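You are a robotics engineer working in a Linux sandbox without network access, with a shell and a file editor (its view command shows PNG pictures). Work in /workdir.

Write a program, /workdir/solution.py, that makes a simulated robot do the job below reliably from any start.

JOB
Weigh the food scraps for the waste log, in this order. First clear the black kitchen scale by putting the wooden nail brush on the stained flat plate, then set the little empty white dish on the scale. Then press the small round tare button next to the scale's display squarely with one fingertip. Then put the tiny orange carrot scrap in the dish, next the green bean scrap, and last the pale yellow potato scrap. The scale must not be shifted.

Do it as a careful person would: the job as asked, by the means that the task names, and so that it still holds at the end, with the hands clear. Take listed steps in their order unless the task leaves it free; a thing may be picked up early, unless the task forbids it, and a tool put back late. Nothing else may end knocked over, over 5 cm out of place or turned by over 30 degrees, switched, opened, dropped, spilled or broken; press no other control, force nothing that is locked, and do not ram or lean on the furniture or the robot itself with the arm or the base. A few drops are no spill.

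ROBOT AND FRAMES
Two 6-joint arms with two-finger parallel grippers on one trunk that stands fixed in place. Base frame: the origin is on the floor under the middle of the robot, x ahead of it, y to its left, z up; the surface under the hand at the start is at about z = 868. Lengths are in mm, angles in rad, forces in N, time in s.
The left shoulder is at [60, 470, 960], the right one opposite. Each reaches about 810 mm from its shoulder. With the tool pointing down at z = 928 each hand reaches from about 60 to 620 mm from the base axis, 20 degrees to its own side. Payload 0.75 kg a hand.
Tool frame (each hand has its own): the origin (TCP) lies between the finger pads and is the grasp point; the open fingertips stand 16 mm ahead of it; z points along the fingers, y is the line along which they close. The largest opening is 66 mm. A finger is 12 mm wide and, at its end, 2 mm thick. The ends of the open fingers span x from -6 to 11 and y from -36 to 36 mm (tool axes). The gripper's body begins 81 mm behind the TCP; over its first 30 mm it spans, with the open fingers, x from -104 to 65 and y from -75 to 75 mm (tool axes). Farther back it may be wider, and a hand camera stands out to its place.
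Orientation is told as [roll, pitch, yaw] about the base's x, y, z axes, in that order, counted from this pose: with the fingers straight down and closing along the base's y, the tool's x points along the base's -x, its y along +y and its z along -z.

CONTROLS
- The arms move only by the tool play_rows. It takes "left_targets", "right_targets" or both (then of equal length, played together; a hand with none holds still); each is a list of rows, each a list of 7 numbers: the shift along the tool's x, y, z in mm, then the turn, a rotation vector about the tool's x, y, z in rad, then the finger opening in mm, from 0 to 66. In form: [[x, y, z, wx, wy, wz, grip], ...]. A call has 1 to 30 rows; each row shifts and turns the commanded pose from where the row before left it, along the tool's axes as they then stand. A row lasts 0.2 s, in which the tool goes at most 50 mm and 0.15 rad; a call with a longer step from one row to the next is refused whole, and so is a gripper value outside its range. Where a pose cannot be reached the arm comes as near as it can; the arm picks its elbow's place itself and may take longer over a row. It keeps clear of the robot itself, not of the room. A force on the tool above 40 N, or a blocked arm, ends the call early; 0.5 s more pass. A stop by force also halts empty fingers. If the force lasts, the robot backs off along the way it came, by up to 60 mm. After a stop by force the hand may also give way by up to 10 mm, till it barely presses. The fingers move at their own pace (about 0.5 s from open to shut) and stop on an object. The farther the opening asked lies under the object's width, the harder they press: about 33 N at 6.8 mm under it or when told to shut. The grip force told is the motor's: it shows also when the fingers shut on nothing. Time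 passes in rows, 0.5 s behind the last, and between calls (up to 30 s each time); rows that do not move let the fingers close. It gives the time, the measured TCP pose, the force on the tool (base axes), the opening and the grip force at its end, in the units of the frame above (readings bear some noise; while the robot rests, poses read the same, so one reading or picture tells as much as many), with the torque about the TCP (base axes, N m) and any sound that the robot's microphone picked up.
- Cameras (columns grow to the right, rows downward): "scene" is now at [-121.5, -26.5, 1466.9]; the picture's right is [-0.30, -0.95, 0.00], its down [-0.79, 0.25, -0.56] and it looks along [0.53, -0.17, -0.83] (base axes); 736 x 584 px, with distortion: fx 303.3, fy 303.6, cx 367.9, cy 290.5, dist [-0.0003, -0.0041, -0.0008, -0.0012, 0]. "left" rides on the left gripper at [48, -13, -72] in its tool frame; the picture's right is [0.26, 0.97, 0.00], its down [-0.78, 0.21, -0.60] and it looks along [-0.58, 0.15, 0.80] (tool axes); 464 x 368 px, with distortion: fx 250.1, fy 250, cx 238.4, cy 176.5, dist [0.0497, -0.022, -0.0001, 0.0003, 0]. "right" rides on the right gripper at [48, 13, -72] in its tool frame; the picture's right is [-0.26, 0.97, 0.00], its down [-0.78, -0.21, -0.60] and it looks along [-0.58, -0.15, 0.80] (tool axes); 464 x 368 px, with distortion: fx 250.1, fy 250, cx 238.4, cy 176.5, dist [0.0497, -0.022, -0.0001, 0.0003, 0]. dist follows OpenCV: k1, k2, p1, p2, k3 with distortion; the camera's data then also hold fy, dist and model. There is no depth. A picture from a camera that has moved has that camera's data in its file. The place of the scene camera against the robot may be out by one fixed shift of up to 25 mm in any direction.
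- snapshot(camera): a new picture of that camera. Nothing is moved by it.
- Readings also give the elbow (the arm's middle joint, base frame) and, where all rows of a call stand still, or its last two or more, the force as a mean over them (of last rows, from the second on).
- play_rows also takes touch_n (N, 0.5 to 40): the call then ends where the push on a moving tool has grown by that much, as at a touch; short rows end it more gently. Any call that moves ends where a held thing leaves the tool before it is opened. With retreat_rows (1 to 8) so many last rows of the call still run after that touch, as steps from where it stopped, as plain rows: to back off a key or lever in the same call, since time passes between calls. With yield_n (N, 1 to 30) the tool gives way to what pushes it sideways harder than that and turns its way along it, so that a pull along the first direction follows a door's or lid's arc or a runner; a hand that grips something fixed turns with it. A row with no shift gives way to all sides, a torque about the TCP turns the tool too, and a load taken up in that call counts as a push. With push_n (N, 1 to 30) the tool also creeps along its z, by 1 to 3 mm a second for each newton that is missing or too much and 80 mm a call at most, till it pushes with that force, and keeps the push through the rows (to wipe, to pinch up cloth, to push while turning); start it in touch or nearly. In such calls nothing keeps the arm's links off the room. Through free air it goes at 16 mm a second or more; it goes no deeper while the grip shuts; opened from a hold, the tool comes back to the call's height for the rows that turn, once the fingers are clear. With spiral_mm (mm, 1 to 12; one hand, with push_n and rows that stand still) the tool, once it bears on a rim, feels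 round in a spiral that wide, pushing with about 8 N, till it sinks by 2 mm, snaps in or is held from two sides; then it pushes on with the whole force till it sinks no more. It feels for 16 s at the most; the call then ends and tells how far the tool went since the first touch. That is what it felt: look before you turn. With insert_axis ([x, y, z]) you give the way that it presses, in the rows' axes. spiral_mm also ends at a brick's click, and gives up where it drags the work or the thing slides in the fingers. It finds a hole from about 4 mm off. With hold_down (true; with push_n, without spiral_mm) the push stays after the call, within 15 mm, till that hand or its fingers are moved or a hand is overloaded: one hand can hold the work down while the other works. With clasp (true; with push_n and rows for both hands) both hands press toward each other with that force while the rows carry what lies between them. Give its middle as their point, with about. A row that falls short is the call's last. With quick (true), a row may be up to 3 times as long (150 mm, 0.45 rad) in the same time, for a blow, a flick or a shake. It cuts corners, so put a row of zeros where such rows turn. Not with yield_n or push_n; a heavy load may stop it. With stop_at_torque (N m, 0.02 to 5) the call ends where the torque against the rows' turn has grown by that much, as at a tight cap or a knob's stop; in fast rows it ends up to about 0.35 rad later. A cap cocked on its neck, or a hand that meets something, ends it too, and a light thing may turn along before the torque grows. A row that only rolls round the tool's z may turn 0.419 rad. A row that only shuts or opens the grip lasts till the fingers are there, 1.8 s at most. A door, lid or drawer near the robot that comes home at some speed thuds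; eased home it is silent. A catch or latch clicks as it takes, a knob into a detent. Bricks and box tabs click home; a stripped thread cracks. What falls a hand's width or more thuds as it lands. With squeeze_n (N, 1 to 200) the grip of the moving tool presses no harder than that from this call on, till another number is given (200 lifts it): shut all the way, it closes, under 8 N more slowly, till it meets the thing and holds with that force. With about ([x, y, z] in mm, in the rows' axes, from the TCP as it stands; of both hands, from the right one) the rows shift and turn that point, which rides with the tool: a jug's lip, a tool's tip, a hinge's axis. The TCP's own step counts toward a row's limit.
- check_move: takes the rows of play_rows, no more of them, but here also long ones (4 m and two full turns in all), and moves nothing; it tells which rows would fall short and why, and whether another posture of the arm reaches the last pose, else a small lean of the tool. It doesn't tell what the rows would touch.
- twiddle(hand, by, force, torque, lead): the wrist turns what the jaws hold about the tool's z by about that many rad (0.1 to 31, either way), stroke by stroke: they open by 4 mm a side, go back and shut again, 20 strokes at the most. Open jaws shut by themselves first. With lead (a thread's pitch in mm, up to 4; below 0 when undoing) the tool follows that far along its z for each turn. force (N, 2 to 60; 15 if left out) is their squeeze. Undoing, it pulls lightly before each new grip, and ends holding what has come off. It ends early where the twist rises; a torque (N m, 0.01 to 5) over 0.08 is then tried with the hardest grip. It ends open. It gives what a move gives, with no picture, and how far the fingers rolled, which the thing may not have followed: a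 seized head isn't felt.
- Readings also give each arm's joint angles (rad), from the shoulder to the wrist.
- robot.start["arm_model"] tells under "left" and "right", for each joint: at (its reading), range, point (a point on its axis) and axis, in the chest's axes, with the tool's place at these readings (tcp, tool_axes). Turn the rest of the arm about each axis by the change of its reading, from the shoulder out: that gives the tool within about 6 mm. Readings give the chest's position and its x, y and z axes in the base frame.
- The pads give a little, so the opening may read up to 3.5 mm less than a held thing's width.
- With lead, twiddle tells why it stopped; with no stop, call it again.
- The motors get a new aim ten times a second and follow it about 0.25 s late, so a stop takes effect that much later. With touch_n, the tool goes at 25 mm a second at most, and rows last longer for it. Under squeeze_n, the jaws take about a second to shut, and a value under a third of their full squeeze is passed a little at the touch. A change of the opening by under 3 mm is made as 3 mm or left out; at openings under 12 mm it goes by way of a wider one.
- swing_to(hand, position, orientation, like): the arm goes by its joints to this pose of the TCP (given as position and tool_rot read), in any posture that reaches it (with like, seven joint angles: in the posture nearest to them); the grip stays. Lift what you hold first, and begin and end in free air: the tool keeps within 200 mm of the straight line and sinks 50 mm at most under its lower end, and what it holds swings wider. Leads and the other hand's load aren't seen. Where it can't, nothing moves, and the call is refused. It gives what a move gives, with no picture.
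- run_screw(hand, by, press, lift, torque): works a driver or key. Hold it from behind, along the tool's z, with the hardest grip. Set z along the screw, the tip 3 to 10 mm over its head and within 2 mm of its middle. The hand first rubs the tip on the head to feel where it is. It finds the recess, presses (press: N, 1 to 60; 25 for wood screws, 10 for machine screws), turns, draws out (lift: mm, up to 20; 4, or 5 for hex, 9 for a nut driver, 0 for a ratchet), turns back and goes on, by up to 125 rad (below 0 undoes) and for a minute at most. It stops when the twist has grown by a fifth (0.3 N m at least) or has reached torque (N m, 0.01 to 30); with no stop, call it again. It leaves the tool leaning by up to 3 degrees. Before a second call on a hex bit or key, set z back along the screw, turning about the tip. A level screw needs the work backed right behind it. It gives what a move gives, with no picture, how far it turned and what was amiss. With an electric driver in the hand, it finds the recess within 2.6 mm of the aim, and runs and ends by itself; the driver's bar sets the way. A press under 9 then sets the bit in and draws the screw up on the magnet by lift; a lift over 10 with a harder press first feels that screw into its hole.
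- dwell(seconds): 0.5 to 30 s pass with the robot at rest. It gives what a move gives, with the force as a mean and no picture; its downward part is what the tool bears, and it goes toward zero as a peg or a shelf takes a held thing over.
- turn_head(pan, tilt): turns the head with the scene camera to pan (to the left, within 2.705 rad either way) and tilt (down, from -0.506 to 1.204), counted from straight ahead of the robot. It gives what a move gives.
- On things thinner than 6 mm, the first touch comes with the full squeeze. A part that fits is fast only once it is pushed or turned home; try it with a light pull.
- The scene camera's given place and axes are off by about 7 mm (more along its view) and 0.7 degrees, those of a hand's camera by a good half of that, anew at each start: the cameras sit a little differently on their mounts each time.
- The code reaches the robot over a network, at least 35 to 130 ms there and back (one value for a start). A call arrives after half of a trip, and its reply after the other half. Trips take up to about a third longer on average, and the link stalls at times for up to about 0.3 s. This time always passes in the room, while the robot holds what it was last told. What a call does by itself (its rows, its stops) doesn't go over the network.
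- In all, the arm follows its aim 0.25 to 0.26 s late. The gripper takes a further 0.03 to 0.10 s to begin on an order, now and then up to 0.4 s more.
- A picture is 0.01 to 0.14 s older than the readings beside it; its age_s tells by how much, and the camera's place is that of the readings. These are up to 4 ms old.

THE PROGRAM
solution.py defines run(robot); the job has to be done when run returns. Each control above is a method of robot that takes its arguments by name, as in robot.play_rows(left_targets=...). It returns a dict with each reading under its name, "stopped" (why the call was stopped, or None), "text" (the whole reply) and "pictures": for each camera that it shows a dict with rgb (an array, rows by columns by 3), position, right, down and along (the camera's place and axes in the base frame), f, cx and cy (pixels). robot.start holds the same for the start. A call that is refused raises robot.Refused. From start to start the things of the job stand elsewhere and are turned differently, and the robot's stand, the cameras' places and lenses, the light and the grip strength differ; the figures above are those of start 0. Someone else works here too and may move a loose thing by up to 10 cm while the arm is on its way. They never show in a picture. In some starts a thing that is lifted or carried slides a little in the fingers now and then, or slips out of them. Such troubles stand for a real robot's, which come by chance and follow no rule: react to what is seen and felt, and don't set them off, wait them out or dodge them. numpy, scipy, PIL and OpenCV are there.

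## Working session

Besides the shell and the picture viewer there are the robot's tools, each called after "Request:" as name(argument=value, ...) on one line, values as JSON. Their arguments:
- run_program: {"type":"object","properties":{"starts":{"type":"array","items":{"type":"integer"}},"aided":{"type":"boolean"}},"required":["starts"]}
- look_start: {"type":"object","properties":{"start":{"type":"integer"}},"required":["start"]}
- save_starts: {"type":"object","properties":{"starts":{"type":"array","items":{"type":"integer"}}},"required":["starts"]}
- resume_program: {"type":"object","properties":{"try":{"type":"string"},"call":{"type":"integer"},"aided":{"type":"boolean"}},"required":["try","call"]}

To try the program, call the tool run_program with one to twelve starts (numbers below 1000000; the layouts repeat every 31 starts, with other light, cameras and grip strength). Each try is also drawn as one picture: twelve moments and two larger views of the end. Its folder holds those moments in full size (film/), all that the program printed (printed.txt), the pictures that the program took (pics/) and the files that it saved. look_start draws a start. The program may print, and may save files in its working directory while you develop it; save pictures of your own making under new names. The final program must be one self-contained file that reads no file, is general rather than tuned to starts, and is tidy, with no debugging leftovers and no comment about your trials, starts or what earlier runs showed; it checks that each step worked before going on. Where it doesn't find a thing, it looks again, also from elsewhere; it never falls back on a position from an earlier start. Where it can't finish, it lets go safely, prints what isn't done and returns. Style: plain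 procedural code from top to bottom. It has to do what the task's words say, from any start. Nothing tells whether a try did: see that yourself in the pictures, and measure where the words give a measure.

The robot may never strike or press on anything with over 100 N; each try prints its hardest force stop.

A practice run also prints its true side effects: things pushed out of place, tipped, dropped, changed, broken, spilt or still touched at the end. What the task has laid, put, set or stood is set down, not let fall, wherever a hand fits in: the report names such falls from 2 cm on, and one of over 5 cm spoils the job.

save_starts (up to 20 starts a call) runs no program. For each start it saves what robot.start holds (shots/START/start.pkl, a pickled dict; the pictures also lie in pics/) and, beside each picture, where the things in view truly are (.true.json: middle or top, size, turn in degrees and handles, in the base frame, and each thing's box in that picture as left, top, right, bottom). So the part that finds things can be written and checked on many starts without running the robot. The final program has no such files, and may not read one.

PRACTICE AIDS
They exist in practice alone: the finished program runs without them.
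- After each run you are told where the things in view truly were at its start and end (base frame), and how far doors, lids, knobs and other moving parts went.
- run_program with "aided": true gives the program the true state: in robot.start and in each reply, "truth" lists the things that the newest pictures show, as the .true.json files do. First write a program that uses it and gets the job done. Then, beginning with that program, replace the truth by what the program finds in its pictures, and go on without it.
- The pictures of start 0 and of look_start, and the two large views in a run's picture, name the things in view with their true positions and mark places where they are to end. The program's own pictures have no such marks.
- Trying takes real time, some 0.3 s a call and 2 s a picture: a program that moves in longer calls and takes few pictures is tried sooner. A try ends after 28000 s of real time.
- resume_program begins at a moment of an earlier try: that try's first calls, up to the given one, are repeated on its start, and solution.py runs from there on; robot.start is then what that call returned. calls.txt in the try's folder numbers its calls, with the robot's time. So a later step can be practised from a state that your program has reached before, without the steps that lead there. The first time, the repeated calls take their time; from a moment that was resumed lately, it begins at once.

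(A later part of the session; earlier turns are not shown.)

```bash
cd /workdir && wc -l src/*.py && cat src/a_head.py src/c_arms.py
```

```text
  107 src/a_head.py
  350 src/b_vision.py
  293 src/c_arms.py
  378 src/d_job.py
  352 src/e_rest.py
   45 src/z_debug.py
   13 src/zz_inject.py
   69 src/zz_pinch.py
 1607 total
"""Weigh the food scraps: brush to the plate, dish on the scale, tare, then carrot, bean and potato.

The scene camera gives a map of the counter. Each hand camera is calibrated against its own fingers,
finds the arm's true lean and offset from the outlines of the scale and the dish, and guides every
grasp and the key press. Heights are confirmed by touch. Lengths are in mm, angles in rad.
"""
from types import SimpleNamespace

import cv2
import numpy as np
from scipy.optimize import least_squares
from scipy.spatial.transform import Rotation

# The things of the job. Places on the scale count from its middle, x away from its display.
COUNTER_Z = 868.0
WORK_MIDDLE, WORK_SPAN = np.array([450.0, -20.0]), np.array([290.0, 600.0])
SCALE_LENGTH, SCALE_WIDTH, SCALE_TOP = 220.0, 170.0, COUNTER_Z + 18
PAN_PLACE = np.array([18.0, 0.0])
DISPLAY_PLACE, DISPLAY_SIZE = np.array([-86.0, 0.0]), np.array([24.0, 60.0])
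BUTTON_PLACE, BUTTON_RADIUS, BUTTON_TOP = np.array([-86.0, -55.0]), 8.5, SCALE_TOP + 3
DISH_RADIUS, DISH_HEIGHT, DISH_FLOOR = 65.0, 29.0, 8.0
PLATE_RADIUS, PLATE_HEIGHT, PLATE_FLOOR = 100.0, 19.0, 6.0
BRUSH_LENGTH, BRUSH_WIDTH, BRUSH_HEIGHT, BRUSH_WOOD = 95.0, 36.0, 34.0, 18.0
TIMER_RADIUS, TIMER_HEIGHT = 33.0, 58.0
SCRAP_RADIUS, SCRAP_MIDDLE = 9.0, 3.0
SCRAP_HUES = {"carrot": (13, 30.5), "bean": (62, 105), "potato": (38, 56)}

# The hand, in tool axes: the middle and the ends of the fingertips' edge, and the open jaws.
TIP = np.array([3.5, 0.0, 16.0])
TIP_ENDS = np.array([[-1.4, 0.0, 16.0], [8.3, 0.0, 16.0]])
OPEN = 66.0
DOWN = np.diag([-1.0, 1.0, -1.0])
UP = np.array([0.0, 0.0, 1.0])


class Trouble(Exception):
    """A step cannot be finished."""


# ---------------------------------------------------------------- geometry

def turn(vector):
    return Rotation.from_rotvec(vector).as_matrix()


def turn_vector(matrix):
    return Rotation.from_matrix(matrix).as_rotvec()


def heading(angle):
    return np.array([np.cos(angle), np.sin(angle)])


def bearing(vector):
    return np.arctan2(vector[1], vector[0])


def wrap(angle, period=2 * np.pi):
    return (angle + period / 2) % period - period / 2


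def spin(points, angle):
    """Points of the plane, turned about the origin."""
    return np.asarray(points) @ np.array([heading(angle), heading(angle + np.pi / 2)])


def at_height(points, z):
    points = np.asarray(points, float)[..., :2]
    return np.concatenate([points, np.full(points.shape[:-1] + (1,), z)], axis=-1)


def distance(a, b):
    """Distance as seen from above."""
    return np.linalg.norm(np.asarray(a)[..., :2] - np.asarray(b)[..., :2], axis=-1)


def circle_outline(radius, count=90):
    normals = heading(np.linspace(0, 2 * np.pi, count, endpoint=False)).T
    return radius * normals, normals


def box_outline(length, width, corner, spacing):
    """Points and outward normals of a rectangle with round corners."""
    points, normals = [], []
    for side, (depth, span) in enumerate([(length, width), (width, length)] * 2):
        half = span / 2 - corner
        along = np.linspace(-half, half, int(2 * half / spacing) + 1)
        arc = heading(np.linspace(0, np.pi / 2, 7)[1:-1]).T
        edge = np.vstack([np.c_[np.full(len(along), depth / 2), along],
                          [depth / 2 - corner, half] + corner * arc])
        points.append(spin(edge, side * np.pi / 2))
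        normals.append(spin(np.vstack([np.tile([1.0, 0.0], (len(along), 1)), arc]), side * np.pi / 2))
    return np.vstack(points), np.vstack(normals)


def make_shape(outline, height, outside):
    """An outline at a height over its foot; outside is +1 if it is brighter around it, else -1."""
    return SimpleNamespace(points=outline[0], normals=outline[1], height=height, outside=outside)


SCALE = make_shape(box_outline(SCALE_LENGTH, SCALE_WIDTH, 20, 6), SCALE_TOP - COUNTER_Z, 1)
DISH = make_shape(circle_outline(DISH_RADIUS), DISH_HEIGHT, -1)
PLATE = make_shape(circle_outline(PLATE_RADIUS), PLATE_HEIGHT, -1)
BRUSH = make_shape(box_outline(BRUSH_LENGTH, BRUSH_WIDTH, 11, 40), BRUSH_HEIGHT, -1)
DISPLAY = make_shape(box_outline(*DISPLAY_SIZE, 0.5, 2), 0.0, -1)


# ---------------------------------------------------------------- the arms

JOINTS = [0, 1, 3, 4, 5, 6]
# Friction leaves each joint this far behind its command, by the way that it last turned.
# When the shoulder lifts, it lags the more the farther out the arm's weight hangs (rad per mm).
LAG_RISING = np.array([1.5, 8.5, 7.5, 2.5, 1.5, 2.0]) / 1000
LAG_FALLING = -np.array([2.5, 0.0, 7.0, 2.5, 4.5, 2.5]) / 1000
LAG_LIFTING = -np.array([0.0, 0.06, 0.0, 0.0, 0.0, 0.0]) / 1000
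WRIST_BEHIND, WRIST_REACH = 200.0, 582.0
TRAVEL_Z = COUNTER_Z + 110


def tool_axes(yaw, slant=(0.0, 0.0)):
    """Fingers down, turned by yaw, then slanted so that they point along the level vector slant."""
    return turn([slant[1], -slant[0], 0]) @ turn(yaw * UP) @ DOWN


def yaw_and_slant(axes):
    level = axes[:2, 2]
    size = np.linalg.norm(level)
    slant = level * np.arctan2(size, -axes[2, 2]) / max(size, 1e-9)
    return bearing(turn([-slant[1], slant[0], 0]) @ -axes[:, 0]), slant


def read_pose(reply, hand):
    return (np.array(reply[hand + "_position"], float),
            Rotation.from_euler("xyz", reply[hand + "_tool_rot"]).as_matrix() @ DOWN)


def make_arm(robot, hand):
    """An arm's state. Its pose and aim are as the motors read; lean and shift lead to the map."""
    model = robot.start["arm_model"][hand]
    chest = np.array(robot.start["chest position"], float)
    position, axes = read_pose(robot.start, hand)
    camera, camera_axes = camera_pose(robot.start["pictures"][hand])
    mount = (axes.T @ (camera - position), axes.T @ camera_axes)
    arm = SimpleNamespace(robot=robot, hand=hand, model=model, chest=chest, shoulder=chest + model["point"][1],
                          aim=(position, axes), opening=OPEN, told_mount=mount, mount=mount,
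                          lean=np.zeros(3), shift=np.zeros(3))
    take_readings(arm, robot.start)
    return arm


def take_readings(arm, reply):
    arm.pose = read_pose(reply, arm.hand)
    arm.joints = np.array(reply[arm.hand + "_joint angles"], float)[JOINTS]
    arm.width = reply[arm.hand + "_grip_width"]
    arm.push = reply[arm.hand + "_contact_force"][2]


def outward(arm, place):
    """The direction from the arm's shoulder to a place on the map."""
    return bearing(np.asarray(place)[:2] - arm.shift[:2] - arm.shoulder[:2])


def lean_at(arm, position):
    """The tool's lean against its reading; it turns with the arm about the shoulder."""
    return turn(turn(outward(arm, position) * UP) @ arm.lean)


def to_map(arm, position, axes):
    return position + arm.shift, lean_at(arm, position + arm.shift) @ axes


def to_readings(arm, position, axes):
    return position - arm.shift, lean_at(arm, position).T @ axes


def tool_pose(arm):
    return to_map(arm, *arm.pose)


def spare_reach(arm, position, axes):
    """How much farther the wrist could go from the shoulder at this pose; below 0 it is out of reach."""
    position, axes = to_readings(arm, position, axes)
    return WRIST_REACH - np.linalg.norm(position - WRIST_BEHIND * axes[:, 2] - arm.shoulder)


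def within_reach(arm, position, axes):
    """The pose's position, drawn in toward the shoulder as far as the arm needs."""
    position = np.array(position, float)
    for _ in range(80):
        if spare_reach(arm, position, axes) >= 0:
            break
        position[:2] -= 5 * heading(outward(arm, position))
    return position


def pose_of_joints(arm, joints):
    """The tool's pose at these joint angles, and its Jacobian."""
    rotation, offset, hinges = np.eye(3), arm.chest, []
    for index, angle in zip(JOINTS, joints):
        axis, point = np.array(arm.model["axis"][index]), np.array(arm.model["point"][index])
        hinges.append((rotation @ axis, rotation @ point + offset))
        step = turn(axis / np.linalg.norm(axis) * (angle - arm.model["at"][index]))
        rotation, offset = rotation @ step, offset + rotation @ (point - step @ point)
    position = rotation @ arm.model["tcp"] + offset
    jacobian = np.array([np.r_[np.cross(axis, position - point), axis] for axis, point in hinges]).T
    return position, rotation @ Rotation.from_matrix(np.transpose(arm.model["tool_axes"])).as_matrix(), jacobian


def joints_of_pose(arm, position, axes, joints):
    weights = np.array([1, 1, 1, 300, 300, 300])
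    for _ in range(30):
        here, here_axes, jacobian = pose_of_joints(arm, joints)
        miss = weights * np.r_[position - here, turn_vector(axes @ here_axes.T)]
        if np.abs(miss).max() < 0.02:
            break
        jacobian = weights[:, None] * jacobian
        step = np.linalg.solve(jacobian.T @ jacobian + 25 * np.eye(6), jacobian.T @ miss)
        joints = joints + step / max(1, np.abs(step).max() / 0.3)
    return joints


def pose_between(arm, start, end, share):
    """Blends two poses by way of an arc about the shoulder, along which each joint turns one way."""
    ends = []
    for position, axes in (start, end):
        way, (yaw, slant) = bearing(position - arm.shoulder), yaw_and_slant(axes)
        ends.append(np.r_[way, distance(position, arm.shoulder), position[2], wrap(yaw - way), spin(slant, -way)])
    way, radius, z, roll, *slant = ends[0] + share * (ends[1] - ends[0])
    return at_height(arm.shoulder[:2] + radius * heading(way), z), tool_axes(way + roll, spin(slant, way))


def commands_to(arm, goal, pace):
    """Commanded poses that ease the tool to the goal, each joint's lag allowed for all along the way."""
    marks = [pose_between(arm, arm.pose, goal, share) for share in np.linspace(0, 1, 5)]
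    length = sum(np.linalg.norm(b[0] - a[0]) for a, b in zip(marks, marks[1:]))
    sweep = sum(np.linalg.norm(turn_vector(b[1] @ a[1].T)) for a, b in zip(marks, marks[1:]))
    count = int(1.6 * max(length / pace, sweep / 0.11)) + 2
    joints = resting = joints_of_pose(arm, *arm.pose, arm.joints)
    lag = felt = joints_of_pose(arm, *arm.aim, joints) - joints
    commands = []
    for share in (1 - np.cos(np.linspace(0, np.pi, count + 1)[1:])) / 2:
        position, axes = pose_between(arm, arm.pose, goal, share)
        joints = joints_of_pose(arm, position, axes, joints)
        rising, falling = LAG_RISING, LAG_FALLING + LAG_LIFTING * distance(position - 120 * axes[:, 2], arm.shoulder)
        if length + 200 * sweep < 90:
            known = np.clip(felt, 1.7 * falling - 0.004, 1.7 * rising + 0.004)
            rising = np.where(known > 0.3 * rising, known, rising)
            falling = np.where(known < 0.7 * falling, known, falling)
        turning = np.abs(joints - resting) > 0.002
        lag = np.where(turning, np.where(joints > resting, rising, falling), np.clip(lag, falling, rising))
        resting = np.where(turning, joints, resting)
        (here, here_axes, _), (ahead, ahead_axes, _) = pose_of_joints(arm, joints), pose_of_joints(arm, joints + lag)
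        commands.append((position + ahead - here, ahead_axes @ here_axes.T @ axes))
    return commands + commands[-1:]


def play(arm, poses, **options):
    """Plays rows through the commanded poses; tells whether the arm got to the last one."""
    steps, (last, last_axes) = [], arm.aim
    for position, axes in poses:
        shift, twist = position - last, turn_vector(last_axes.T @ axes)
        parts = int(max(np.linalg.norm(shift) / 49, np.linalg.norm(twist) / 0.147)) + 1
        for _ in range(parts):
            row = np.r_[last_axes.T @ shift / parts, twist / parts, arm.opening].tolist()
            last, last_axes = last + shift / parts, last_axes @ turn(twist / parts)
            steps.append((row, (last, last_axes)))
    for first in range(0, len(steps), 30):
        rows, aims = zip(*steps[first:first + 30])
        reply = arm.robot.play_rows(**{arm.hand + "_targets": list(rows)}, **options)
        fell_short = "short by" in reply["text"]
        if reply["stopped"]:
            arm.aim = read_pose(reply, arm.hand)
        else:
            arm.aim = commands_to(arm, read_pose(reply, arm.hand), 40.0)[-1] if fell_short else aims[-1]
        take_readings(arm, reply)
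        log('play', arm.hand, len(rows), arm.aim[0], arm.pose[0] - arm.aim[0], reply[arm.hand + '_contact_force'], arm.width, reply['stopped'] or '', level=0 if reply['stopped'] or 'short' in reply['text'] or 'sound' in reply['text'] or 'heard' in reply['text'] else 2, extra=reply['text'])  #DBG
        record(arm, rows, reply)  #DBG
        if reply["stopped"] or fell_short:
            return False
    return True


def move(arm, position, axes, pace=40.0):
    """Eases the tool to a pose on the map, at most pace mm a row; tells whether it got through."""
    goal = to_readings(arm, position, axes)
    for _ in range(3):
        if not play(arm, commands_to(arm, goal, pace)):
            return False
        if distance(arm.pose[0], goal[0]) < 5:
            break
    log('moved', arm.hand, _sys._getframe(1).f_code.co_name, position, 'err', arm.pose[0] - goal[0], np.degrees(turn_vector(arm.pose[1] @ goal[1].T)), 'tries', _ + 1, level=1)  #DBG
    return True


def rise(arm, z, pace=25.0):
    """Lifts the TCP to at least this height; the soft arm may need a second go."""
    for _ in range(3):
        position, axes = tool_pose(arm)
        if position[2] > z - 4:
            break
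        if not move(arm, within_reach(arm, at_height(position, z), axes), axes, pace):
            return False
    return True


def travel(arm, position, axes):
    """Takes the empty hand up, across and down to a pose."""
    if distance(tool_pose(arm)[0], position) > 40:
        above = within_reach(arm, at_height(position, TRAVEL_Z), axes)
        if not rise(arm, TRAVEL_Z, 40.0) or (position[2] < TRAVEL_Z and not move(arm, above, axes)):
            return False
    return move(arm, position, axes)


def park(arm):
    """Takes the hand out of the scene camera's way, beside its shoulder."""
    home = arm.shoulder + [200, 0.1 * arm.shoulder[1], 160] + arm.shift
    for lift in (40, 80, 120):
        if np.linalg.norm(tool_pose(arm)[0] - home) < 30:
            return
        rise(arm, TRAVEL_Z + lift, 40.0)
        move(arm, home, tool_axes(0.0))


def set_jaws(arm, opening, squeeze=200.0):
    if opening != arm.opening:
        arm.opening = opening
        play(arm, [arm.aim] * 3, squeeze_n=squeeze)


def holds(arm):
    return arm.opening == 0 and arm.width > 0.7


def feel_down(arm, highest, lowest, step=1.5):
    """Sinks in small steps till the tool meets something, as expected between two heights of the TCP.

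    Friction also stalls the arm for a moment, so above the highest only a clear push counts as a touch.
    """
    heights, free_push = [arm.pose[0][2]], np.inf
    while tool_pose(arm)[0][2] > lowest:
        if not play(arm, [(arm.aim[0] - step * UP, arm.aim[1])]):
            return True
        heights.append(arm.pose[0][2])
        trailing = arm.pose[0][2] - arm.aim[0][2]
        if heights[-2] - heights[-1] > 0.8 * step:
            free_push = arm.push
        slack = 6 if free_push < np.inf else 12
        stalled = trailing > slack and len(heights) > 3 and heights[-4] - heights[-1] < 0.6 * step
        pushing = trailing > 6 and arm.push > free_push + 8
        if trailing > 19 or pushing or (stalled and tool_pose(arm)[0][2] < highest):
            log('touch', arm.hand, 'at %.1f in' % tool_pose(arm)[0][2], highest, lowest, 'steps', -np.diff(heights)[-8:], 'trail', trailing, 'push', arm.push, free_push)  #DBG
            return True
    log('no touch', arm.hand, tool_pose(arm)[0][2], 'steps', -np.diff(heights)[-8:])  #DBG
    return False


def ease_off(arm):
    """Takes back the part of the command that presses on what the tool has met."""
    play(arm, [(at_height(arm.aim[0], arm.pose[0][2] - 1), arm.aim[1])])


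def carry(arm, position, axes, pace):
    """Lifts the load to a pose's height and takes it across; tells whether it got there, still held."""
    for higher in (0, 20):
        goal = within_reach(arm, position + higher * UP, axes)
        arrived = rise(arm, goal[2], 12.0) and holds(arm) and move(arm, goal, axes, pace)
        if arrived or not holds(arm):
            return holds(arm)
    return False


def set_down(arm, rest_z, leeway):
    """Lowers the load till it bears on something, which is expected with the TCP at rest_z."""
    position, axes = tool_pose(arm)
    if position[2] > rest_z + 18:
        move(arm, at_height(position, rest_z + 14), axes, 8.0)
    if holds(arm) and feel_down(arm, rest_z + 9, rest_z - leeway):
        ease_off(arm)


def let_go(arm, opening, back):
    """Opens the jaws and draws the fingers straight back."""
    set_jaws(arm, opening)
    position, axes = tool_pose(arm)
    move(arm, position - back * axes[:, 2] + 8 * UP, axes, 15.0)


def hand_view(arm):
    """A new picture from the hand's camera, placed on the map."""
    picture = arm.robot.snapshot(camera=arm.hand)["pictures"][arm.hand]
    camera, camera_axes = camera_pose(picture)
    axes = camera_axes @ arm.told_mount[1].T
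    position, axes = to_map(arm, camera - axes @ arm.told_mount[0], axes)
    view = make_view(picture, position + axes @ arm.mount[0], axes @ arm.mount[1], position)
    hide_fingers(view, arm.mount, arm.width)
    keep(view, arm.hand)  #DBG
    return view
```

```bash
cd /workdir && cat src/e_rest.py
```

```text
# ---------------------------------------------------------------- the tare button

def fingertip_pose(place, yaw, height):
    """The upright tool's pose that has its left fingertip, the jaws open, so far over the button."""
    axes = tool_axes(yaw)
    return at_height(place, BUTTON_TOP + height) - axes @ (TIP + [0, OPEN / 2 + 1, 0]), axes


def reads_zero(job, arm):
    """Whether the display shows a single digit, as against the dish's three; None if it is not legible."""
    middle = on_scale(job, DISPLAY_PLACE)
    for height, back, turned in ((85, 5, 0.0), (110, 25, 0.5), (110, -15, -0.5), (130, 0, 1.0)):
        width = text_width(look_from(arm, middle, height, back, job.scale.yaw + turned), middle, job.scale.yaw)
        log('text', width)  #DBG
        if width is not None:
            return width < 0.58 * DISPLAY_SIZE[1]
    return None


def press_button(job, arm, yaw, firmness):
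    """Steers one fingertip over the button by sight, then presses it straight down."""
    place = on_scale(job, BUTTON_PLACE)
    if not travel(arm, *fingertip_pose(place, yaw, 65)):
        return False
    for height in (30, 11):
        place = find_button(hand_view(arm), place, job.scale.yaw)
        log('button', place is not None and err('kitchen scale tare button', place))  #DBG
        if place is None or not move(arm, *fingertip_pose(place, yaw, height), 12.0):
            return False
    touch = fingertip_pose(place, yaw, 0)[0]
    log('button off', tool_pose(arm)[0] - touch)  #DBG
    met = distance(tool_pose(arm)[0], touch) < 4 and feel_down(arm, touch[2] + 6, touch[2] - 14)
    if met:
        play(arm, [(arm.aim[0] - firmness * UP, arm.aim[1])] * 2)
    log('pressed', tool_pose(arm)[0] - touch, arm.push)  #DBG
    hand_view(arm); log('button now', TRUE['now'].get('kitchen scale tare button', {}).get('now'))  #DBG
    move(arm, *fingertip_pose(place, yaw, 45), 10.0)
    return met


def tare(job):
    """Presses the button till the display shows zero with the dish found still in its place."""
    firmness = 2.0
    for turned in (0.0, 0.0, -0.4, 0.3, -0.8, 0.0, -0.4):
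        arm = nearest_arm(job, on_scale(job, BUTTON_PLACE))
        make_room(job, arm)
        set_jaws(arm, OPEN)
        pressed = press_button(job, arm, job.scale.yaw + turned, firmness)
        zero = pressed and reads_zero(job, arm)
        if set_dish(job, CENTRED):
            continue
        if zero:
            return
        firmness += 2.5 if pressed else 0.0
        register(job, arm)
    raise Trouble("the display does not show zero")


# ---------------------------------------------------------------- the scraps go in the dish

SCRAP_JAWS, RELEASE_JAWS, SCRAP_SQUEEZE = 28.0, 22.0, 4.0
SPOT_BEARINGS = {"carrot": np.pi / 3, "bean": -np.pi / 3, "potato": np.pi}


def pinch_pose(place, z, yaw, slant):
    """The tool's pose that has a scrap at this place between the very tips, their lowest point at z."""
    axes = tool_axes(yaw, slant * heading(yaw))
    position = at_height(place - (axes @ (TIP + [np.clip(15 * slant, -4.8, 6.3), 0, 0]))[:2], z)
    return position - (TIP_ENDS @ axes[2]).min() * UP, axes


def scrap_posts(scraps):
    return [(scrap.place, SCRAP_RADIUS, scrap.foot + 3 * SCRAP_MIDDLE) for scrap in scraps]


def crockery_posts(job):
    return [(job.dish.place, DISH_RADIUS, job.dish.foot + DISH_HEIGHT),
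            (job.plate.place, PLATE_RADIUS, COUNTER_Z + PLATE_HEIGHT)]


def plan_pinch(job, arm, scrap, others):
    """The best way for this arm to pinch the scrap: across it, upright, in reach and clear of the rest."""
    posts = crockery_posts(job) + scrap_posts(others)
    plans = []
    for roll in np.radians(np.arange(-120, 121, 15)):
        yaw = outward(arm, scrap.place) + roll
        askew = abs(wrap(yaw - scrap.yaw, np.pi))
        for slant in np.radians([0, 10, 20, 28, 35, 42, -10, -20, -28, -35]):
            position, axes = pinch_pose(scrap.place, scrap.foot, yaw, slant)
            reach = spare_reach(arm, position + 45 * UP, axes)
            room = clearance(job, position, axes, SCRAP_JAWS, posts, scale=scrap.foot < SCALE_TOP)
            merit = (min(reach, 0) * 5 + min(reach, 40) * 0.1 + min(room, 6) * 6 + min(room, 14)
                     - 14 * min(askew, 0.8) - 22 * abs(slant) - 1.5 * abs(roll))
            plans.append(SimpleNamespace(yaw=yaw, slant=slant, reach=reach, room=room, merit=merit))
    return max(plans, key=lambda plan: plan.merit)


def plan_release(job, arm, kind):
    """The scrap's own spot in the dish, counted from the dish's middle, and the tool's best slant there."""
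    wall = [(job.dish.place + (DISH_RADIUS - 8) * heading(angle), 8.0, job.dish.foot + DISH_HEIGHT)
            for angle in np.linspace(0, 2 * np.pi, 28, endpoint=False)]
    spot = 16 * heading(outward(nearest_arm(job, job.dish.place), job.dish.place) + SPOT_BEARINGS[kind])
    yaw = outward(arm, job.dish.place)
    plans = []
    for slant in np.radians([0, 10, 20, 28, 35, 40, 45]):
        position, axes = pinch_pose(job.dish.place + spot, job.dish.foot + DISH_FLOOR, yaw, slant)
        reach = spare_reach(arm, position + 35 * UP, axes)
        room = clearance(job, position, axes, RELEASE_JAWS, wall, scale=False)
        merit = min(reach, 0) * 5 + min(reach, 40) * 0.1 + min(room, 4) * 6 + min(room, 12) - 20 * slant
        plans.append(SimpleNamespace(spot=spot, yaw=yaw, slant=slant, reach=reach, room=room, merit=merit))
    return max(plans, key=lambda plan: plan.merit)


def in_dish(job, scrap):
    return distance(scrap.place, job.dish.place) < DISH_RADIUS - (10 if scrap.foot > SCALE_TOP else 25)


def plan_scrap(job, scrap, arms, others=()):
    plans = [SimpleNamespace(arm=arm, kind=scrap.kind, pinch=plan_pinch(job, arm, scrap, others),
                             release=plan_release(job, arm, scrap.kind), drift=np.zeros(2)) for arm in arms]
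    plan = max(plans, key=lambda plan: plan.pinch.merit + plan.release.merit)
    if min(plan.pinch.reach, plan.release.reach) < -25:
        raise Trouble(f"the {scrap.kind} scrap is out of reach")
    return plan


def tips_height(arm):
    position, axes = tool_pose(arm)
    return position[2] + (TIP_ENDS @ axes[2]).min()


def straddle_scrap(job, plan, scrap):
    """Closes in on the scrap by sight and feels for the top it lies on; returns the scrap as then seen.

    How far the soft arm drifts aside on the way down is kept in the plan, so a next try aims off by it.
    """
    arm, yaw, slant = plan.arm, plan.pinch.yaw, plan.pinch.slant
    position, axes = pinch_pose(scrap.place, scrap.foot, yaw, slant)
    if not travel(arm, position + 13 * UP - 62 * axes[:, 2], axes):
        return None
    for back in (20, 0):
        view = hand_view(arm)
        seen = spot_scrap(job, view, plan.kind, scrap.place, 32)
        log('scrap seen', back, seen and (err(plan.kind + ' scrap', seen.place), seen.size, seen.hue, seen.strength))  #DBG
        if seen is None:
            return None
        position, axes = pinch_pose(seen.place - plan.drift, seen.foot, yaw, slant)
        if not move(arm, position + 13 * UP - back * axes[:, 2], axes, 12.0):
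            return None
    if not feel_down(arm, position[2] + 8, position[2] - 14):
        return None
    height_fix = np.clip(seen.foot - tips_height(arm), -12, 14) * UP
    log('z fix', height_fix[2], arm.shift[2])  #DBG
    arm.shift = arm.shift + height_fix
    plan.drift = np.clip((tool_pose(arm)[0] - position)[:2], -4, 4)
    return spot_scrap(job, corrected(view, np.zeros(3), height_fix), plan.kind, seen.place, 32)


def take_scrap(job, plan, scrap):
    """Pinches the scrap gently once it lies between the fingertips; tells whether it is held."""
    arm, yaw, slant = plan.arm, plan.pinch.yaw, plan.pinch.slant
    set_jaws(arm, SCRAP_JAWS)
    for leeway in (2.2, 2.2, 2.7, 3.2):
        scrap = straddle_scrap(job, plan, scrap)
        close_up = scrap and spot_scrap(job, hand_view(arm), plan.kind, scrap.place, 25)
        if close_up is None:
            return False
        along, across = (spin((pinch_pose(seen.place, seen.foot, yaw, slant)[0] - tool_pose(arm)[0])[:2], -yaw)
                         for seen in (scrap, close_up))
        log('off', along, across, close_up.size)  #DBG
        if abs(along[0]) < leeway and abs(across[1]) < 1.6 * leeway:
            set_jaws(arm, 0.0, SCRAP_SQUEEZE)
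            log('pinch', arm.width); hand_view(arm)  #DBG
            return 4 < arm.width < 20
        rise(arm, tool_pose(arm)[0][2] + 16, 12.0)
    return False


def way_to_dish(job, plan):
    """Poses that take the scrap low over the dish's rim, after a higher stretch if the timer is in the way."""
    arm, release = plan.arm, plan.release
    z = job.dish.foot + DISH_HEIGHT + 15
    position, axes = tool_pose(arm)
    start = position + (z - tips_height(arm)) * UP, axes
    end = pinch_pose(job.dish.place + release.spot, z, release.yaw, release.slant)
    path = [pose_between(arm, start, end, share) for share in np.linspace(0, 1, 21)]
    tight = [k for k, pose in enumerate(path[:-1]) if clearance(job, *pose, SCRAP_JAWS) < 15]
    if not tight:
        return [end]
    position, axes = path[tight[-1] + 1]
    return [(position + 14 * UP, axes), (position, axes), end]


def dish_below(job, arm):
    """The dish as seen from close over it, where a small error in height changes its size a lot."""
    view = hand_view(arm)
    fits = [find_outline(view, DISH, job.dish.foot + higher, job.dish.place, 30, lean_doubt=0.012,
                         height_doubt=6.0, share=0.15) for higher in (-10, -5, 0, 5)]
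    return max(filter(None, fits), key=lambda fit: fit.share * fit.quality, default=None)


def put_scrap(job, plan):
    """Carries the scrap over the dish, checks by sight where the dish is, and sets the scrap down in it."""
    arm, release = plan.arm, plan.release
    taken_at, taken_axes = tool_pose(arm)
    log('way', [p[0] for p in way_to_dish(job, plan)])  #DBG
    if all(carry(arm, *pose, 25.0) for pose in way_to_dish(job, plan)):
        dish = dish_below(job, arm) or spot_dish(job, scene_view(job))
        log('dish under', dish and (dish.place - job.dish.place, dish.share, dish.foot - dish.rise))  #DBG
        if dish is not None and distance(dish.place, job.dish.place) < 25:
            position, axes = pinch_pose(dish.place + release.spot, job.dish.foot + DISH_FLOOR,
                                        release.yaw, release.slant)
            if move(arm, position + 12 * UP, axes, 8.0):
                set_down(arm, position[2], 10)
                log('release at', tool_pose(arm)[0] - position, arm.width, 'spot', release.spot); hand_view(arm)  #DBG
                return
    if holds(arm) and carry(arm, taken_at + (TIMER_HEIGHT + 14) * UP, taken_axes, 25.0):
        set_down(arm, taken_at[2], 10)


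def uncover(job, scrap):
    """Slides the dish off a scrap that has fallen under its rim, if so; tells whether it did."""
    way = bearing(job.dish.place - scrap.place)
    off_middle = (job.dish.place - on_scale(job, PAN_PLACE)) @ heading(way)
    shift = min(DISH_RADIUS + 23 - distance(job.dish.place, scrap.place), ON_PAN - 7 - off_middle)
    if shift < 8:
        return False
    plans = []
    for arm in job.arms:
        yaw = outward(arm, job.dish.place) + wrap(way - outward(arm, job.dish.place), np.pi)
        for slant in np.radians([20, 32]):
            start, end = (pinch_pose(job.dish.place + (along + 2 - DISH_RADIUS) * heading(way), SCALE_TOP + 15, yaw, slant)
                          for along in (-18, shift))
            reach = min(spare_reach(arm, *start), spare_reach(arm, *end))
            plans.append(SimpleNamespace(arm=arm, start=start, end=end, merit=min(reach, 30) - 20 * slant + 0.01 * reach))
    plan = max(plans, key=lambda plan: plan.merit)
    log('uncover', plan.arm.hand, np.degrees(way), shift, plan.merit)  #DBG
    make_room(job, plan.arm)
    register(job, plan.arm)
    if travel(plan.arm, plan.start[0] + 35 * UP, plan.start[1]) and move(plan.arm, *plan.start, 10.0):
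        hand_view(plan.arm)  #DBG
        move(plan.arm, *plan.end, 5.0)
        hand_view(plan.arm)  #DBG
    move(plan.arm, plan.start[0] + 8 * UP, plan.start[1], 10.0)
    return True


def scraps_around(job, arm, place):
    """The scraps near a place as the hand's camera shows them; close by the scale it looks toward that."""
    yaw = None
    if beyond_scale(job, place) < 30:
        register(job, arm)
        yaw = outward(arm, place) + np.clip(wrap(bearing(job.dish.place - place) - outward(arm, place)), -1.6, 1.6)
    return spot_scraps(job, look_from(arm, place, 125, 0, yaw), place, 120)


def seen_in_dish(job, arm):
    """The kinds of scrap that the hand's camera shows in the dish."""
    view = look_from(arm, job.dish.place, 150, 28)
    scraps = [scrap for scrap in spot_scraps(job, view, job.dish.place, DISH_RADIUS) if in_dish(job, scrap)]
    log('in dish', [(s.kind, s.place - job.dish.place, round(float(s.hue)), round(float(s.strength), 2)) for s in scraps], 'true', [np.subtract(TRUE['now'][s.kind + ' scrap']['centre'], TRUE['now']['tablet dish']['centre'])[:2] for s in scraps if s.kind + ' scrap' in TRUE['now']])  #DBG
    return {scrap.kind for scrap in scraps}


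def weigh_scrap(job, kind):
    scrap = None
    for _ in range(10):
        set_dish(job, ON_PAN)
        scrap = search(job, lambda view: spot_scrap(job, view, kind), kind + " scrap", scrap and scrap.place)
        log('scraps', kind, err(kind + ' scrap', scrap.place), scrap.strength, np.degrees(scrap.yaw))  #DBG
        if in_dish(job, scrap):
            return
        if uncover(job, scrap):
            continue
        arm = plan_scrap(job, scrap, job.arms).arm
        make_room(job, arm)
        nearby = scraps_around(job, arm, scrap.place)
        log('nearby', [(s.kind, err(s.kind + ' scrap', s.place), round(float(np.degrees(s.yaw)))) for s in nearby])  #DBG
        scrap = next((seen for seen in nearby if seen.kind == kind), scrap)
        plan = plan_scrap(job, scrap, [arm], [seen for seen in nearby if seen is not scrap])
        log('scrap plan', plan.arm.hand, np.degrees([plan.pinch.yaw, scrap.yaw, plan.pinch.slant, plan.release.slant]), 'reach', plan.pinch.reach, plan.release.reach, 'room', plan.pinch.room, plan.release.room)  #DBG
        taken = take_scrap(job, plan, scrap)
        if taken:
            put_scrap(job, plan)
        set_jaws(arm, RELEASE_JAWS if taken else SCRAP_JAWS)
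        rise(arm, TRAVEL_Z, 12.0)
        if not taken:
            register(job, arm)
        elif kind in seen_in_dish(job, arm):
            return
    raise Trouble(f"the {kind} scrap does not get into the dish")


# ---------------------------------------------------------------- the whole job

def get_ready(job):
    for arm in job.arms:
        park(arm)
    map_scale(job)
    for arm in job.arms:
        calibrate_camera(job, arm)
        register(job, arm)
        park(arm)


def check_all(job):
    """Goes over the result once more and mends what no longer holds."""
    clear_scale(job)
    set_dish(job, ON_PAN)
    arm = nearest_arm(job, job.dish.place)
    make_room(job, arm)
    inside = seen_in_dish(job, arm)
    for kind in SCRAP_HUES:
        if kind not in inside:
            weigh_scrap(job, kind)


def withdraw(arm):
    """Sets down whatever the hand still holds, and takes it clear."""
    try:
        if holds(arm):
            if feel_down(arm, SCALE_TOP + 60, COUNTER_Z, 2.5):
                ease_off(arm)
            let_go(arm, min(arm.width + 16, OPEN), 50.0)
        park(arm)
    except arm.robot.Refused as refusal:
        print(f"The {arm.hand} arm could not be withdrawn: {refusal}")


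def run(robot):
    job = SimpleNamespace(robot=robot, arms=[make_arm(robot, hand) for hand in ("left", "right")],
                          scene_shift=np.zeros(3), scale=None, plate=None, dish=None, timer=None)
    undone = ["brush on the plate", "dish on the scale", "tare",
              *(kind + " scrap in the dish" for kind in SCRAP_HUES), "last check"]
    try:
        get_ready(job)
        clear_scale(job)
        undone.pop(0)
        set_dish(job, CENTRED)
        undone.pop(0)
        tare(job)
        undone.pop(0)
        for kind in SCRAP_HUES:
            weigh_scrap(job, kind)
            undone.pop(0)
        check_all(job)
        print("Done: the brush is on the plate, the scale is tared and the three scraps are in the dish.")
    except (Trouble, robot.Refused) as problem:
        print(f"Stopped: {problem}. Not done: {', '.join(undone)}.")
    for arm in job.arms:
        withdraw(arm)
    scene_view(job); log('END', str({k: (v.get('centre'), v.get('tilt')) for k, v in TRUE['now'].items()}), level=1)  #DBG
```

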